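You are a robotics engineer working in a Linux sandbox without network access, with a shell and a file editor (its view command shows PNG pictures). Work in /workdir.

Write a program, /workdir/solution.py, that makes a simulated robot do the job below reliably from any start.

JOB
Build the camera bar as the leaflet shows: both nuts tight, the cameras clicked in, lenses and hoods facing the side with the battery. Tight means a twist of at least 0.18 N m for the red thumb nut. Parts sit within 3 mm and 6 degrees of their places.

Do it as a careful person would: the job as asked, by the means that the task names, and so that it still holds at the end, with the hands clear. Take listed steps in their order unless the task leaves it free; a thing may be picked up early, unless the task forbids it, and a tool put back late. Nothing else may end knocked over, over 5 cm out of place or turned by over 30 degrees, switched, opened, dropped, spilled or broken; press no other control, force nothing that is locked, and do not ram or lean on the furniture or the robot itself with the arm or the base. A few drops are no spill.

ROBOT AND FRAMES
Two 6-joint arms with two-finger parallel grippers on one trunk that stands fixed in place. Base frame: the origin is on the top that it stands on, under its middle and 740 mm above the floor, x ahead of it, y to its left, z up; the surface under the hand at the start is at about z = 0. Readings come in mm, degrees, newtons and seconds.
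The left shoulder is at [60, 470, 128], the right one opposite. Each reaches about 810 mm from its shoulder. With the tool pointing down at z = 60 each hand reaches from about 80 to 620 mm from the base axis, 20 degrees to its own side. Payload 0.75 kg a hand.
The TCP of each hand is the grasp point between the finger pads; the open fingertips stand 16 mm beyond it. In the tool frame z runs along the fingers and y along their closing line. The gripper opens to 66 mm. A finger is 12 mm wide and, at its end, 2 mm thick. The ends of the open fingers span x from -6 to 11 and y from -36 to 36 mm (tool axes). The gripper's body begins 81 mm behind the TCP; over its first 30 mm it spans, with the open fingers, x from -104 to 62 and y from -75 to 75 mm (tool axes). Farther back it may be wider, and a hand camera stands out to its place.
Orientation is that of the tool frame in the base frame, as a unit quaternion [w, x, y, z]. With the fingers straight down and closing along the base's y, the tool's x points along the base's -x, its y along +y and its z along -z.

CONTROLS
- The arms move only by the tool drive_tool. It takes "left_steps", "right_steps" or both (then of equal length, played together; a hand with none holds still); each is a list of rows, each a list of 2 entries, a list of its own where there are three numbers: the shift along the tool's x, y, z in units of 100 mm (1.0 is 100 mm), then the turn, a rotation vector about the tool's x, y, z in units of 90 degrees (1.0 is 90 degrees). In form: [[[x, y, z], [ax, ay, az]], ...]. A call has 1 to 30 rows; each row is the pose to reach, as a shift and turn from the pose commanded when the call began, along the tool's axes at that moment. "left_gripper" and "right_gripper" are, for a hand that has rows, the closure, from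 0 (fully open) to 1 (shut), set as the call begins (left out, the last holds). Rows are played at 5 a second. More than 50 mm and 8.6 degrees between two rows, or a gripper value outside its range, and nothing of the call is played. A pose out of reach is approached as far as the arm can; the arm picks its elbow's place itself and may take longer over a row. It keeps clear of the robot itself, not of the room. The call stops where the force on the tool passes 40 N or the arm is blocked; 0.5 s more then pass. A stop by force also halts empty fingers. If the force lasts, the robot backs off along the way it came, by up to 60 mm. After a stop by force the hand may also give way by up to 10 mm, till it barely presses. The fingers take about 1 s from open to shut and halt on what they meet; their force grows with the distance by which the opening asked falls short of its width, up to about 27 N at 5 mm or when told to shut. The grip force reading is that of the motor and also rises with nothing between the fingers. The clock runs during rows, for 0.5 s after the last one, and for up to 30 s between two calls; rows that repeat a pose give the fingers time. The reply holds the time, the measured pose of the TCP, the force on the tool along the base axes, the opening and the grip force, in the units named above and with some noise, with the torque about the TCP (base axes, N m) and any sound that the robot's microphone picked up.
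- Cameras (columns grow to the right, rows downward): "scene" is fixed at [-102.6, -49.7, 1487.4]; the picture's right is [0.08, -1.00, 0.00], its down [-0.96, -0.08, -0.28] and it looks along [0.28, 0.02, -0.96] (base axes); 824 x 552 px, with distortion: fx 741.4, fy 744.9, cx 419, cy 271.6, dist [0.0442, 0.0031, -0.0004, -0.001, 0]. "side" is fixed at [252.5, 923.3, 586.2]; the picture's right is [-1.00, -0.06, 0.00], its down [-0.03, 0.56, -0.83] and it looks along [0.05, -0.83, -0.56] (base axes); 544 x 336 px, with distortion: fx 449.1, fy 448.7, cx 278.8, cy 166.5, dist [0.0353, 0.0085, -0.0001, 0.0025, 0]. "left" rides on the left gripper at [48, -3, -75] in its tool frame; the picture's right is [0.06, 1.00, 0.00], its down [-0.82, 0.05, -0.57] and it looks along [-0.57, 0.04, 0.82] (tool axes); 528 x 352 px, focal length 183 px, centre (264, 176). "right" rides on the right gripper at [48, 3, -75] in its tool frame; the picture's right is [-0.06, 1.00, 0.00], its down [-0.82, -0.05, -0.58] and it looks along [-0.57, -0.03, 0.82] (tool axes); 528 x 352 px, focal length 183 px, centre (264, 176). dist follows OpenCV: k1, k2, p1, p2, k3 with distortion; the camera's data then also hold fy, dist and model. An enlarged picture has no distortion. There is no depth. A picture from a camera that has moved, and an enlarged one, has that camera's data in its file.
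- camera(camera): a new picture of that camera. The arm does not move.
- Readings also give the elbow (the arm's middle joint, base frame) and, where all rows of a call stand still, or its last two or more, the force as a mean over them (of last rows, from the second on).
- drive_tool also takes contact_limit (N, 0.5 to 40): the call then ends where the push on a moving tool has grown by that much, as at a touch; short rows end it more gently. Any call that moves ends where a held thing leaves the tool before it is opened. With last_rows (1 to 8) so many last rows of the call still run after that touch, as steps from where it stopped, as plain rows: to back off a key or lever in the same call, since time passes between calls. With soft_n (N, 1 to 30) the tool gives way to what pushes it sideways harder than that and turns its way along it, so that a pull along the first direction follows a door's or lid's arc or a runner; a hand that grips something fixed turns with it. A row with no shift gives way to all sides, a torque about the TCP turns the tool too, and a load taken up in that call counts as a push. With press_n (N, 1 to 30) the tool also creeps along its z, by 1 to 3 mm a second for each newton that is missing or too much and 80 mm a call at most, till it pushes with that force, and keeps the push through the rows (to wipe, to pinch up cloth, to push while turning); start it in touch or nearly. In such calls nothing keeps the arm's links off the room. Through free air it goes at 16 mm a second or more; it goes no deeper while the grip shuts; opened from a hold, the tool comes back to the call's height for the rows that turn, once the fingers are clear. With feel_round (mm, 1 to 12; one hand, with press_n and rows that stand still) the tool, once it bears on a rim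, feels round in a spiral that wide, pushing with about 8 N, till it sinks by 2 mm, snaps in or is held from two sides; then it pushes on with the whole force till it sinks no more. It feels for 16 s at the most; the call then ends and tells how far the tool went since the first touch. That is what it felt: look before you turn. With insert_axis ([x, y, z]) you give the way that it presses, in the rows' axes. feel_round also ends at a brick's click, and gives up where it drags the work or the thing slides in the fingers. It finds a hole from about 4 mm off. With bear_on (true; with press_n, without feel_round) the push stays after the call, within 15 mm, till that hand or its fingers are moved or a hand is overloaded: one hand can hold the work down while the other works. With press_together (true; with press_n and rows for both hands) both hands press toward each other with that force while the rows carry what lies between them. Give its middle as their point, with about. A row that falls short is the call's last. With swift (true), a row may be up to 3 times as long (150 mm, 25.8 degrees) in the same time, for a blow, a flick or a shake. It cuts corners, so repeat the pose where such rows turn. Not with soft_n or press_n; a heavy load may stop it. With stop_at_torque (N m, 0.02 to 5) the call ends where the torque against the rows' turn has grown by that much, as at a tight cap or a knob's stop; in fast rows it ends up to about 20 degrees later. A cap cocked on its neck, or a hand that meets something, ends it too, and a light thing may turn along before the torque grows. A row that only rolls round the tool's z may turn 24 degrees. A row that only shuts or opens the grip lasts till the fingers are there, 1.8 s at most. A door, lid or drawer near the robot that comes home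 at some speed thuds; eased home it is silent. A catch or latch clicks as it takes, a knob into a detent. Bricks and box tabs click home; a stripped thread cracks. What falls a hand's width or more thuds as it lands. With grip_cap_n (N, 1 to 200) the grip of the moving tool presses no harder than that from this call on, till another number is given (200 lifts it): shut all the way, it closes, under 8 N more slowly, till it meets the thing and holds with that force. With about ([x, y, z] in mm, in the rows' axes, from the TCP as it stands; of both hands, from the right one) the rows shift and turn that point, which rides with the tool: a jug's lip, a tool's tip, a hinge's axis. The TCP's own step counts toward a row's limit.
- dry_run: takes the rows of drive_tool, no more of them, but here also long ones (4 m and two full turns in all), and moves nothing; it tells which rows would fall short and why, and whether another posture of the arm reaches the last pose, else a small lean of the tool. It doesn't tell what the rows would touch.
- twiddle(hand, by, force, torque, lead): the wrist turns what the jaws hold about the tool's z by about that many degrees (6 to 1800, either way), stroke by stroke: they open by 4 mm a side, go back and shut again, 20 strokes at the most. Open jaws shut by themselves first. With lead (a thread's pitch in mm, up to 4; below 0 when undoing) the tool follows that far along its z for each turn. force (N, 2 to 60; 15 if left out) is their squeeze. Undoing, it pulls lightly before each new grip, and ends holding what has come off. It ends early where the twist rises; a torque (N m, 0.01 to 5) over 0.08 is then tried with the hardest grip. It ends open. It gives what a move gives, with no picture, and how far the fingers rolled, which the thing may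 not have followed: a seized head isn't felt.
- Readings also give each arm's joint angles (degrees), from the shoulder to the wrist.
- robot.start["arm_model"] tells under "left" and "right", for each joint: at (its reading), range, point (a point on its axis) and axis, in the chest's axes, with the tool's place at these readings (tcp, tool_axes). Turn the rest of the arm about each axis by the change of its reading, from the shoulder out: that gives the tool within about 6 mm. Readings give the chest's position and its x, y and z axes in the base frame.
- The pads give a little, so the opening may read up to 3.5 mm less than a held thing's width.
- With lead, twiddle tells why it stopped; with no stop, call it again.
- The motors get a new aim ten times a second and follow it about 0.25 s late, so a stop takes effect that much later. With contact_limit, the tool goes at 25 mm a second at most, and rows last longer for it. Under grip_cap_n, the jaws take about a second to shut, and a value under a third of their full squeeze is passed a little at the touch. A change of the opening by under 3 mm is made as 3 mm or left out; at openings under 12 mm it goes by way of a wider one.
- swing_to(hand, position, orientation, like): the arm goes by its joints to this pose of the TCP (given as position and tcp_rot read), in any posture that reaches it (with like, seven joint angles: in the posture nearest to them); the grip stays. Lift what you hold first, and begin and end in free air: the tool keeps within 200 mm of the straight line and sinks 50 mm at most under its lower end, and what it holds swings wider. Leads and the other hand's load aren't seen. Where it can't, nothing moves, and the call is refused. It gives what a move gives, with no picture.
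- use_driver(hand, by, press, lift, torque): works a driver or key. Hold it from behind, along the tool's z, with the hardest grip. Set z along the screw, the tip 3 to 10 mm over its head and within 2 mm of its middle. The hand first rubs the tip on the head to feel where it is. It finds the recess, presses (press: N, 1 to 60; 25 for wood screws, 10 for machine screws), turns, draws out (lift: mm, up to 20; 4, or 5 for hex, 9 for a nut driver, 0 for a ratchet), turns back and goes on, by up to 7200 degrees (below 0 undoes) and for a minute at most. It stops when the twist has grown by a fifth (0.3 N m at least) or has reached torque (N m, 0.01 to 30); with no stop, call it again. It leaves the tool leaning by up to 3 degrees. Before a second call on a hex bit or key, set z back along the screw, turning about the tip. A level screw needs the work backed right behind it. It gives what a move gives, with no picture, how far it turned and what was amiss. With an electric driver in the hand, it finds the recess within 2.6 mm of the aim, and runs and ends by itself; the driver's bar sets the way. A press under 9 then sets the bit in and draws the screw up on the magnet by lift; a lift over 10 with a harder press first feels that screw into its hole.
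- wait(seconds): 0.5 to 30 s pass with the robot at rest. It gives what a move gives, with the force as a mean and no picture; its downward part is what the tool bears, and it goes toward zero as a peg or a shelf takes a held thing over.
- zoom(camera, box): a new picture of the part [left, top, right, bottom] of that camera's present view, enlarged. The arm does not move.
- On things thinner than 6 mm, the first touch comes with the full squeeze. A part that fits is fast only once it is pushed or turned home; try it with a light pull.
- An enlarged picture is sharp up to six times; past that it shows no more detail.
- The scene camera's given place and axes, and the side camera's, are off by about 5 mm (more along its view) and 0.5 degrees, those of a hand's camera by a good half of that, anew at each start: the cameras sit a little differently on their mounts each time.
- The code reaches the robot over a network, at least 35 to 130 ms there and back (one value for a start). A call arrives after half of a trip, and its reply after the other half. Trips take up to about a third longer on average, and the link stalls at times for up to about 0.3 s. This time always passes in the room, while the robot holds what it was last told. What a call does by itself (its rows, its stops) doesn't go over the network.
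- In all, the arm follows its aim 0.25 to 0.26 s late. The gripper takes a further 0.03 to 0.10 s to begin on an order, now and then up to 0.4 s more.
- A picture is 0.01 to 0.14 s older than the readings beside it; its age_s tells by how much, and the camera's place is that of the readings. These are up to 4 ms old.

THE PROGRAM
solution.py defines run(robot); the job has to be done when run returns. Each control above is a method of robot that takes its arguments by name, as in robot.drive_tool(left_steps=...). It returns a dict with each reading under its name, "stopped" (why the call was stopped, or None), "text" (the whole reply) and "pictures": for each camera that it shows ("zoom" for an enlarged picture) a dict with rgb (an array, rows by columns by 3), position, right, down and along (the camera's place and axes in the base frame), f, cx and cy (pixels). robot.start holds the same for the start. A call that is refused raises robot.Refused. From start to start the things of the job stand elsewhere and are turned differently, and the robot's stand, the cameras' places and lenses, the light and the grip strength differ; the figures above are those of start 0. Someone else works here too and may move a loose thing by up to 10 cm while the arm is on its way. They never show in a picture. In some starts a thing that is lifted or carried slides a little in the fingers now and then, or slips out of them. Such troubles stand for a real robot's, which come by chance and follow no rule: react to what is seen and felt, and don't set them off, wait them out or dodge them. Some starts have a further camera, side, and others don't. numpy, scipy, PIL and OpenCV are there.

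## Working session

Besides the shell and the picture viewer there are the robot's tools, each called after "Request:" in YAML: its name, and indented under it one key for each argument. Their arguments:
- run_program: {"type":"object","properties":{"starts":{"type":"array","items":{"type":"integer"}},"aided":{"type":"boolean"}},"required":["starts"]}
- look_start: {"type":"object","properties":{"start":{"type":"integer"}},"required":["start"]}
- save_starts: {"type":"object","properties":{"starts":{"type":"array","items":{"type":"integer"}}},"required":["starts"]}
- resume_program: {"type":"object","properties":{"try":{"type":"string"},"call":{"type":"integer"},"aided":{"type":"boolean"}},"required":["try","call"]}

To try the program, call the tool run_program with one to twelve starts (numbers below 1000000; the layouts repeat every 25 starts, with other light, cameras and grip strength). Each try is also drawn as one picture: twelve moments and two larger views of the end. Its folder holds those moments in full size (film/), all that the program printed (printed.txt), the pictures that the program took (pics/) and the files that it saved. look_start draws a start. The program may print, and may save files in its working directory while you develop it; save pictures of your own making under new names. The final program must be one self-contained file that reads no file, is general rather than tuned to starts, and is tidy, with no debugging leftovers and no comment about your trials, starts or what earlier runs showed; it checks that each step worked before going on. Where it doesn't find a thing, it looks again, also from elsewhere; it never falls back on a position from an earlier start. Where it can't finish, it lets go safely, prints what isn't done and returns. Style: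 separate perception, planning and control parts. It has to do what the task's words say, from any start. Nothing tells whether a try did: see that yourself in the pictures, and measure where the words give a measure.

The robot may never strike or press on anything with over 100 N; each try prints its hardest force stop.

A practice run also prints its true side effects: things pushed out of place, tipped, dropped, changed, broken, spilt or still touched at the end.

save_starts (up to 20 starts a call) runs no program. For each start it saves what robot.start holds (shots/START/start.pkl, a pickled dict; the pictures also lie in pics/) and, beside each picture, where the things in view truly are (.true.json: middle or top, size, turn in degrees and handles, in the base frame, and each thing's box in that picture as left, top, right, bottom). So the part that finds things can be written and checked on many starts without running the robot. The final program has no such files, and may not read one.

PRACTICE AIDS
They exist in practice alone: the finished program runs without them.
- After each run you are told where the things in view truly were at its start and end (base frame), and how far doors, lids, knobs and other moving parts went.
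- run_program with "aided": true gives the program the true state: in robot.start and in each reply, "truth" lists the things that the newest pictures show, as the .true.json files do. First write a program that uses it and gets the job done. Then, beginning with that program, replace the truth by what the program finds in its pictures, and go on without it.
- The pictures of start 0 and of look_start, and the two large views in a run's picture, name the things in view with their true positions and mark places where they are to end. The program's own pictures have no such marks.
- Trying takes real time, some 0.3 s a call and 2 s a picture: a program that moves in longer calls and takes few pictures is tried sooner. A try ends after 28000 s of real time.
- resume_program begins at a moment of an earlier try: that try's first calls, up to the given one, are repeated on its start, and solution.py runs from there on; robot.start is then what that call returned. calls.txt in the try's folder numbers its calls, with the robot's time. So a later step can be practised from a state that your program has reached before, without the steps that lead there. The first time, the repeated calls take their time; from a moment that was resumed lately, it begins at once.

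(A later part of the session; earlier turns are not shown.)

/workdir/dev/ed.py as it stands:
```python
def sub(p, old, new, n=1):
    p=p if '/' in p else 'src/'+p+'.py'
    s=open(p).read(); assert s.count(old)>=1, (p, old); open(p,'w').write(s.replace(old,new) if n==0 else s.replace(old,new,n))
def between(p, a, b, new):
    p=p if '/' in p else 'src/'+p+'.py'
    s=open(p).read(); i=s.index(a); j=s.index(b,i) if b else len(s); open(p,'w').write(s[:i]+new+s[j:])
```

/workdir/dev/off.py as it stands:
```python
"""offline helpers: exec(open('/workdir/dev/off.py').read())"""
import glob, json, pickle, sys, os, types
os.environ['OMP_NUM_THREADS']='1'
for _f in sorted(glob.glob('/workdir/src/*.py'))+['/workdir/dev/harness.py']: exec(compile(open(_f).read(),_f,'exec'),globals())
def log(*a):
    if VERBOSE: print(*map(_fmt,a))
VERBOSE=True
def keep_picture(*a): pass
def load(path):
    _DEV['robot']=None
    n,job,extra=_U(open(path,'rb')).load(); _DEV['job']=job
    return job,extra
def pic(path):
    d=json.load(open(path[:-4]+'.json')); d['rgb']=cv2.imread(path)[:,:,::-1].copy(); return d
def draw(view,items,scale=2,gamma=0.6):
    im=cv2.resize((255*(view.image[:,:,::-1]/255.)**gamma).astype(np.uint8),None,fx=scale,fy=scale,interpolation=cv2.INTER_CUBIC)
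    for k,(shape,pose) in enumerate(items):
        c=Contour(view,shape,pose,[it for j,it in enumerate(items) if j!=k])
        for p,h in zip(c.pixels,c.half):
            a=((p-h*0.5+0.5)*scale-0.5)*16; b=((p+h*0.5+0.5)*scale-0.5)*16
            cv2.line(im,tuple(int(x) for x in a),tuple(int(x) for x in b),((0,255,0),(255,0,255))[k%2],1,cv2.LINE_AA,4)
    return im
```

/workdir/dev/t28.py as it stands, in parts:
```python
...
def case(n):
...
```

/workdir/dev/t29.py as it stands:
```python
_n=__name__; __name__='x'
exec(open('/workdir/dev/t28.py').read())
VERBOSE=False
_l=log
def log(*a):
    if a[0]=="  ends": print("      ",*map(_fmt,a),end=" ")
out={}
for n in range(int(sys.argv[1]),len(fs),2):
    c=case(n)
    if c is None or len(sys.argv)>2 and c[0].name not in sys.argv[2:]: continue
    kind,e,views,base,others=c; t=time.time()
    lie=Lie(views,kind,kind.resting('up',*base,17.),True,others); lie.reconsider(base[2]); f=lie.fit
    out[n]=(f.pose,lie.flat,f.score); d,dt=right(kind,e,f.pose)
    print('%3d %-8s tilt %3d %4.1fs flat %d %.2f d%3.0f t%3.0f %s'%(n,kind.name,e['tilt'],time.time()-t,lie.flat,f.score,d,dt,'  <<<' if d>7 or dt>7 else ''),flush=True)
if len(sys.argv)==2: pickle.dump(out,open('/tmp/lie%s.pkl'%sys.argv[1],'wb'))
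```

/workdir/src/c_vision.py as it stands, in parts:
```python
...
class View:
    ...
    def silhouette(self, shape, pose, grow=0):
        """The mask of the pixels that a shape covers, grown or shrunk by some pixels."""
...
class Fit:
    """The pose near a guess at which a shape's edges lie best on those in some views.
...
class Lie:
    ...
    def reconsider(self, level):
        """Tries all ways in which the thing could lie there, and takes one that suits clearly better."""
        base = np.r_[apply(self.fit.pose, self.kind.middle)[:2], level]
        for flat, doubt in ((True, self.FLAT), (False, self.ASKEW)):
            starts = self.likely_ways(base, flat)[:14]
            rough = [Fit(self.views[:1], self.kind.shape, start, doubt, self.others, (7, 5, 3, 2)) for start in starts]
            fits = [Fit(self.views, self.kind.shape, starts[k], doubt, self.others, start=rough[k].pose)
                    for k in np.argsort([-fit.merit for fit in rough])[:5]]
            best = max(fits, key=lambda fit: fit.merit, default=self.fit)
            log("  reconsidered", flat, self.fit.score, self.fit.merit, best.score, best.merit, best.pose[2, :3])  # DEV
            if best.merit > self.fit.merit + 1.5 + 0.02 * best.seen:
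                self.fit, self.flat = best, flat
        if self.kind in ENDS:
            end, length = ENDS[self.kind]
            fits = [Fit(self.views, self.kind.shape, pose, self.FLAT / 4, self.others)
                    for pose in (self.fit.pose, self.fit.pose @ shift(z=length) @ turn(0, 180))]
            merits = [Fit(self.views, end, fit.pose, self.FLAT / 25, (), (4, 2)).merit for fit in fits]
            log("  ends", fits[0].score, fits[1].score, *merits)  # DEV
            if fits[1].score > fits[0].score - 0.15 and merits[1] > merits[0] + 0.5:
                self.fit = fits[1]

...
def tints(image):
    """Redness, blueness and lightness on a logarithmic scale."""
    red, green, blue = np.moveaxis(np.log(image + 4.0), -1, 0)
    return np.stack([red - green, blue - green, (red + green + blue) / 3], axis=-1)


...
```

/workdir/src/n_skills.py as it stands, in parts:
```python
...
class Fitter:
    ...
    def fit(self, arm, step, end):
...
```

```bash
cd /workdir && python3 - <<'EOF'
exec(open('dev/ed.py').read())
sub('c_vision', '''            merits = [Fit(self.views, end, fit.pose, self.FLAT / 25, (), (4, 2)).merit for fit in fits]
''', '''            ends = [Fit(self.views, end, fit.pose, self.FLAT / 25, (), (4, 2)) for fit in fits]
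            merits = [fit.seen * (fit.score - 0.27) for fit in ends]
''')
EOF
export OMP_NUM_THREADS=1; (python3 dev/t29.py 0 > /tmp/a.txt 2>&1 & python3 dev/t29.py 1 > /tmp/b.txt 2>&1; wait); cat /tmp/a.txt /tmp/b.txt | grep "<<<"
cat > /tmp/v.py <<'EOF'
__name__='x'
exec(open('/workdir/dev/t28.py').read())
out={}
for i in (0,1): out.update(pickle.load(open('/tmp/lie%d.pkl'%i,'rb')))
rows={}
for n in sorted(out):
    kind,e,views,base,others=case(n); v=views[1]; p=out[n][0]
    body=v.silhouette(kind.shape,p,-2); ring=v.silhouette(kind.shape,p,25)&~v.silhouette(kind.shape,p,4)
    for s,q in v.blockers: body&=~v.silhouette(s,q)
    t=tints(v.image)
    rows.setdefault(kind.name,[]).append(np.r_[np.median(t[body],axis=0),np.median(t[ring],axis=0)])
for k,r in rows.items():
    r=np.array(r); print(k,len(r)); print('  lo',r.min(0),'dl %.2f'%(r[:,2]-r[:,5]).min()); print('  hi',r.max(0),'dl %.2f'%(r[:,2]-r[:,5]).max())
EOF
python3 /tmp/v.py
```

```text
  0 hood     tilt 180  5.8s flat 0 0.82 d  3 t 10   <<<
 20 battery  tilt 101  6.8s flat 0 0.75 d 10 t  2   <<<
  1 hood     tilt 180  5.9s flat 0 0.81 d  2 t  8   <<<
 21 battery  tilt 101  6.6s flat 0 0.65 d 15 t  2   <<<
hood 20
  lo [ 0.5  -1.13  3.5   0.08 -0.47  3.47] dl -0.84
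  hi [ 0.67 -0.56  4.8   0.23 -0.06  4.85] dl 1.04
cradle 17
  lo [ 0.   -0.14  3.18  0.11 -0.52  3.7 ] dl -1.07
  hi [ 0.11 -0.06  4.41  0.22 -0.19  4.72] dl 0.10
upright 16
  lo [ 0.01 -0.09  4.1   0.07 -0.29  3.4 ] dl 0.37
  hi [ 0.05  0.    5.54  0.17 -0.1   4.43] dl 1.65
battery 4
  lo [-0.33  0.    4.27  0.   -0.44  3.88] dl 0.06
  hi [-0.03  0.53  4.71  0.2   0.09  4.34] dl 0.68
camera 14
  lo [ 0.   -0.13  4.36  0.1  -0.44  3.89] dl 0.21
  hi [ 0.09 -0.01  5.53  0.2  -0.09  4.82] dl 1.16
nut 12
  lo [ 0.46 -0.3   3.78  0.09 -0.57  3.92] dl -0.75
  hi [ 1.16 -0.13  5.16  0.25 -0.03  5.22] dl 0.59
recorder 6
  lo [-0.4  -0.39  4.4   0.11 -0.21  4.04] dl 0.25
  hi [-0.18 -0.28  4.88  0.16 -0.18  4.45] dl 0.69
```

```bash
cd /workdir; wc -l src/*.py; cat src/m_scout.py
```

```text
   369 src/a_geometry.py
   213 src/b_parts.py
   364 src/c_vision.py
    74 src/d_calibration.py
   188 src/e_survey.py
   157 src/f_world.py
   316 src/g_planner.py
    83 src/h_vantage.py
   209 src/k_arm.py
   124 src/l_eyes.py
   263 src/m_scout.py
   427 src/n_skills.py
    80 src/z_job.py
  2867 total


# ======================================================================================
# CONTROL: looking, to keep the world up to date
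# ======================================================================================

class Scout:
    """Moves the cameras about, and enters what they show in the world and in the calibration."""

    RESTING = np.diag([4.0, 4.0, 0.6, 0.25, 0.25, 4.0]) ** 2
    ASKEW = np.diag([4.0, 4.0, 4.0, 6.0, 6.0, 5.0]) ** 2
    STANDING = np.diag([2.0, 2.0, 0.8, 0.3, 0.3, 1.0]) ** 2
    SLIDING = np.diag([0.5, 0.5, 0.1, 0.15, 0.15, 0.4]) ** 2

    def __init__(self, world, calibration, eyes, mover):
        self.world, self.calibration, self.eyes, self.mover = world, calibration, eyes, mover
        self.arms = mover.arms

    def calibrate(self):
        """Lets all cameras see the foot, and begins again if it has been moved meanwhile."""
        for _ in range(4):
            self.world.clear()
            self.search([FOOT], hands=False)
            if not self.world.of(FOOT):
                raise Failure("the foot is not to be found")
            foot = self.world.foot
            view = self.eyes.close("scene", apply(foot.pose, FOOT.shape.points), 30)
            before = Fit([view], FOOT.shape, foot.pose, np.diag([5, 5, 10, 0.7, 0.7, 2]) ** 2)
            self.calibration.begin(foot.pose)
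            self.calibration.add(view, before.pose, before.information)
            seen = [self.sight_foot(arm) for arm in self.arms.values()]
            self.clear_view()
            later = self.eyes.close("scene", apply(foot.pose, FOOT.shape.points), 30)
            later.pose = view.pose
            after = Fit([later], FOOT.shape, before.pose, np.diag([5, 5, 0.5, 0.1, 0.1, 2]) ** 2)
            log("calibration", seen, before.score, after.score, gap_between(before.pose, after.pose), self.calibration.values)  # DEV
            if all(seen) and after.score > 0.8 * before.score and np.less(gap_between(before.pose, after.pose), (1.0, 0.5)).all():
                self.world.clear()
                self.world.add(FOOT, self.calibration.foot())
                self.mover.margins = dict.fromkeys(HANDS, 0.0)
                return
        raise Failure("the cameras could not be calibrated on the foot")

    def sight_foot(self, arm, count=9):
        """Looks at the foot from postures that differ as much as they can; tells whether enough of them saw it."""
        self.mover.park(self.mover.other(arm))
        groups = [vantages(self.mover.router(arm), arm.mount, self.world.foot.middle, distances, 20, 65)
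                  for distances in ((240, 360), (360, 600))]
        choices, far = np.vstack(groups), np.repeat([0, 1], [len(group) for group in groups])
        novelty, good = np.full(len(choices), 90.0), 0
        for _ in range(2 * count):
            index = self.mover.go_near(arm, choices, -60 * novelty + 1e4 * far * (good < 2))
            if index is None:
                break
            novelty = np.minimum(novelty, np.linalg.norm((choices - choices[index]) * (1, 1.5, 1.5, 0.6, 1, 0.3), axis=1))
            wide, foot = self.eyes.wide(arm.hand), self.calibration.foot()
            doubt = self.calibration.foot_doubt(wide)
            rough = Fit.anywhere(wide, FOOT.shape, foot, doubt, count=12)
            close = self.eyes.close(arm.hand, apply(rough.pose, FOOT.shape.points))
            fit = Fit([close], FOOT.shape, foot, doubt, start=rough.pose)
            log("  foot", rough.score, fit.score, fit.seen, twist_between(foot, fit.pose))  # DEV
            keep_picture(close, [(FOOT.shape, fit.pose)], "cal")  # DEV
            if fit.score > 0.55 and fit.seen > 50:
                self.calibration.add(close, fit.pose, fit.information)
                good += 1
                if good == count:
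                    break
        return good >= count - 3

    def clear_view(self):
        for arm in self.arms.values():
            self.mover.park(arm)

    def search(self, kinds, hands=True):
        """Looks for the things of these kinds that the world lacks, from one place after another till it has them."""
        self.clear_view()
        views = [self.eyes.table()]
        if self.world.surveyed:
            self.review(views[0])
        if any(self.take_from(views[0], kinds, effort) for effort in (0, 1)):
            return
        for view in self.hand_views() if hands else ():
            views.append(view)
            if self.take_from(view, kinds, 1):
                return
        if not any(self.take_from(view, kinds, 2) for view in views):
            self.world.doubted.clear()

    def review(self, view):
        """Follows the build in the scene camera's view, and forgets the loose things that have left their places."""
        world, survey = self.world, Survey(view, self.world.level_at)
        shape, around = world.shape_of(world.built), view.around(world.foot.middle, 330, 1.4)
        for spread in (3, 15, 50):
            fit = Fit.anywhere(around, shape, world.foot.levelled, np.diag([spread, spread, 1, 0.2, 0.2, spread / 4]) ** 2)
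            log("  review build", fit.score, twist_between(world.foot.pose, fit.pose))  # DEV
            if fit.score > 0.5:
                world.move(world.built, fit.pose)
                break
        for thing in world.built:
            survey.take(thing.kind, thing.pose)
        for thing in set(world.loose(*PARTS)) - {arm.thing for arm in self.arms.values()}:
            mark = survey.examine(thing.kind, thing.levelled)[0]
            log("  review", thing.kind.name, mark)  # DEV
            if mark is not None and mark < 0.5:
                world.lose(thing)

    def hand_views(self):
        """Views from the hands all over the table, beginning near where a thing was last missed."""
        points = list(itertools.product((330, 130, 520), (-480, -300, -100, 100, 300, 480)))
        if self.world.missed is not None:
            points.sort(key=lambda point: np.hypot(*(point - self.world.missed[:2])))
        for x, y in points:
            arm = self.arms["left" if y > 0 else "right"]
            self.mover.park(self.mover.other(arm))
            choices = vantages(self.mover.router(arm), arm.mount, np.array([x, y, 0.0]), (330, 420), 25)
            if self.mover.go_near(arm, choices, 2000 * arm.kinematics.forward(choices)[:, 2, 2]) is not None:
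                yield self.eyes.wide(arm.hand)

    def take_from(self, view, kinds, effort):
        """Enters the missing things that a view shows; tells whether all are known now."""
        world, survey = self.world, Survey(view, self.world.level_at, self.world.doubted, effort)
        for thing in world.things:
            survey.take(thing.kind, thing.pose)
        if view.camera == "scene" and not world.of(LEAFLET):
            world.side = max(world.side, survey.right_edge())
            world.add(LEAFLET, survey.leaflet())
        for group in ([FOOT, TRAY], PARTS):
            wanted = {kind: kind.count - len(world.of(kind)) for kind in group if kind in kinds}
            for kind, pose in survey.find(wanted):
                thing = world.add(kind, pose)
                thing.vote(votes_in(view, kind, pose) * {CAMERA: 1.0, HOOD: 0.5}.get(kind, 0.0))
                if kind is UPRIGHT and pose[2, 2] > 0.9 and not any(t.kind is HOLDER for t in world.near(pose[:3, 3], 0)):
                    world.add(HOLDER, pose)
        world.surveyed = world.surveyed or kinds != [FOOT]
        return all(len(world.of(kind)) == kind.count for kind in kinds if kind is not TRAY)

    def inspect(self, arm, thing):
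        """Finds a loose thing, and those round it, from where the hand stands."""
        kind, guess, wide = thing.kind, thing.levelled, self.eyes.wide(arm.hand)
        others = self.world.shapes_near(thing.middle, thing, *self.world.of(TRAY))
        close = self.eyes.close(arm.hand, apply(guess, kind.shape.points), 18)
        views = [wide.around(thing.middle, np.linalg.norm(kind.size) + 30, 0.6), close]
        fit = Fit.closely(views, kind.shape, guess, self.RESTING, others)
        log("  inspect", kind.name, fit.score, fit.seen, twist_between(guess, fit.pose))  # DEV
        if fit.score < 0.65:
            askew = Fit.closely(views, kind.shape, guess, self.ASKEW, others)
            log("  askew", askew.score, askew.seen, twist_between(guess, askew.pose))  # DEV
            if askew.score > max(fit.score + 0.12, 0.55):
                fit, thing.level = askew, None
        keep_picture(close, [(kind.shape, fit.pose)], "see")  # DEV
        if not shows(close, kind, fit):
            self.world.forget(thing)
            raise Mishap(f"the {kind.name} is not where it was")
        for holder in self.world.near(thing.pose[:3, 3], 0) if kind is UPRIGHT else ():
            if holder.kind is HOLDER:
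                holder.pose = fit.pose
        thing.pose = fit.pose
        thing.vote(votes_in(close, kind, fit.pose, others) * (0.4 if kind is HOOD else 1.0))
        for other in self.world.near(thing.middle, 70):
            if other is not thing and other not in self.world.built and other.kind in PARTS + [TRAY]:
                fit = Fit([wide], other.kind.shape, other.levelled, self.RESTING / 2, self.world.shapes_near(other.middle, other))
                log("   neighbour", other.kind.name, fit.score, fit.seen, twist_between(other.pose, fit.pose))  # DEV
                if fit.score > 0.55 and fit.seen > 8:
                    other.pose = fit.pose

    def find_held(self, arm, views):
        """Finds how the held thing sits in the hand."""
        thing, tool = arm.thing, views[0].tool
        guess = tool @ inverse(arm.grasp.pose)
        pinch = shift(*apply(tool, PINCH)) @ frame(tool[:3, :3], 0.0)
        lever = np.eye(6)
        lever[:3, 3:] = np.radians(np.cross(np.eye(3), guess[:3, 3] - pinch[:3, 3])).T
        doubt = lever @ doubt_in(pinch, [2.0, 0.8, 2.0, 0.7, 3.0, 0.7]) @ lever.T
        fit = Fit.closely(views, thing.kind.shape, guess, doubt, self.world.shapes_near(thing.middle, thing))
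        log("  held", fit.score, fit.seen, twist_between(inverse(tool) @ guess, inverse(tool) @ fit.pose))  # DEV
        if not shows(views[-1], thing.kind, fit):
            keep_picture(views[-1], [(thing.kind.shape, fit.pose)], "lost")  # DEV
            raise Mishap(f"the {thing.kind.name} is not where the hand should have it")
        thing.pose = fit.pose
        arm.grasp = Grasp(inverse(thing.pose) @ tool, arm.grasp.width)

    def check_held(self, arm):
        arm.thing.pose = arm.pose @ inverse(arm.grasp.pose)
        views = [self.eyes.wide(arm.hand), self.eyes.close(arm.hand, apply(arm.thing.pose, arm.thing.kind.shape.points))]
        self.find_held(arm, views)
        keep_picture(views[-1], [(arm.thing.kind.shape, arm.thing.pose)], "held")  # DEV
        arm.grasp.pose = inverse(arm.thing.vote(votes_in(views[-1], arm.thing.kind, arm.thing.pose))) @ arm.grasp.pose

    def show(self, arm):
        """Holds a thing up to the scene camera, a few times if need be, to see which way round it is."""
        thing = arm.thing
        for _ in range(3):
            choices = showings(self.mover.router(arm), thing, arm.grasp, self.eyes.outlook("scene"))
            heights, strides = arm.kinematics.forward(choices)[:, 2, 3], Router.stride(choices, arm.joints)
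            if self.mover.go_near(arm, choices, 2.0 * heights - 2.0 * np.minimum(strides, 200)) is None:
                break
            view = self.eyes.close("scene", apply(thing.pose, thing.kind.shape.points), 30)
            view.blockers = [(finger_shape(arm.opening), arm.pose)]
            fit = Fit.closely([view.around(thing.middle, 80, 0.7), view], thing.kind.shape, thing.pose, np.diag([5, 5, 4, 1, 1, 1]) ** 2)
            log("  shown", fit.score, twist_between(thing.pose, fit.pose))  # DEV
            keep_picture(view, [(thing.kind.shape, fit.pose)], "show")  # DEV
            arm.grasp.pose = inverse(thing.vote(votes_in(view, thing.kind, fit.pose))) @ arm.grasp.pose
            if len(thing.options) == 1:
                break

    def find_build(self, views):
        """Finds the build, and then its bar and its foot apart, as the uprights have some play between them."""
        world = self.world
        others = world.shapes_near(world.foot.middle, *world.built, *world.of(TRAY, LEAFLET), within=280)
        fit = Fit.closely(views, world.shape_of(world.built), world.foot.levelled, self.STANDING, others)
        log("  build", fit.score, fit.seen, twist_between(world.foot.pose, fit.pose))  # DEV
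        if fit.score < 0.45:
            keep_picture(views[0], [(world.shape_of(world.built), fit.pose)], "lost")  # DEV
            raise Mishap("the foot is not where it was")
        world.move(world.built, fit.pose)
        bar = [thing for thing in world.built if thing.kind in (RAIL, NUT, CRADLE, CAMERA, HOOD)]
        if bar:
            self.refine(views, bar)
            self.refine(views, [thing for thing in world.built if thing.kind in (FOOT, RECORDER, BATTERY)])

    def refine(self, views, things):
        """Follows things that may have slid a little together."""
        others = self.world.shapes_near(things[0].middle, *things, within=230)
        fit = Fit(views, self.world.shape_of(things), things[0].pose, self.SLIDING, others, (4, 3, 2))
        log("  refine", things[0].kind.name, len(things), fit.score, fit.seen, twist_between(things[0].pose, fit.pose))  # DEV
        if fit.score > 0.5:
            self.world.move(things, fit.pose)

    def site_views(self, arm, step):
        """A wide view, and close ones of where a step's part meets what carries it."""
        place = self.world.place_of(step)
        points = [[(x, 0, z) for z in (0, 45)] for x in STUD_X] if step.kind is RAIL else [
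            [(x, y, z) for x in step.kind.size[0] / 2 * np.array([-1, 1]) for y in step.kind.size[1] / 2 * np.array([-1, 1])
             for z in (0, step.depth + 30)]]
        return [self.eyes.wide(arm.hand)] + [self.eyes.close(arm.hand, apply(place, group)) for group in points]

    def take_aim(self, arm, step):
        """Finds the held part and what will carry it in the same pictures; tells the tool's pose that brings it in."""
        thing, views = arm.thing, self.site_views(arm, step)
        self.find_held(arm, views)
        self.find_build(views)
        for carrier in step.carriers:
            self.refine(views, [carrier.thing])
        keep_picture(views[-1], [(thing.kind.shape, thing.pose), (self.world.shape_of(self.world.built), self.world.foot.pose)], "aim")  # DEV
        return thing.kind.alike(self.world.place_of(step) @ step.entry, thing.pose) @ arm.grasp.pose

    def find_at_place(self, arm, step, thing):
        """Finds a part that has been let go at its place; tells the twist by which it is off, in the place's axes."""
        views = self.site_views(arm, step)
        self.find_build(views)
        place = thing.kind.alike(self.world.place_of(step), thing.pose)
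        others = self.world.shapes_near(thing.middle, thing)
        fits = [Fit.closely(views, thing.kind.shape, guess, np.diag([1.5, 1.5, 3.0, 2.0, 2.0, 2.0]) ** 2, others)
                for guess in (place, nudged(place, twist_between(place, thing.pose) * 0.6))]
        fit = max(fits, key=lambda fit: fit.score)
        off = twist_between(np.eye(4), inverse(place) @ fit.pose)
        log("  seat", fit.score, fit.seen, off)  # DEV
        keep_picture(views[-1], [(thing.kind.shape, fit.pose), (self.world.shape_of(self.world.built), self.world.foot.pose)], "seat")  # DEV
        if not shows(views[-1], thing.kind, fit):
            self.world.forget(thing)
            raise Mishap(f"the {thing.kind.name} is not at its place")
        thing.pose, thing.level = fit.pose, None
        return off
```

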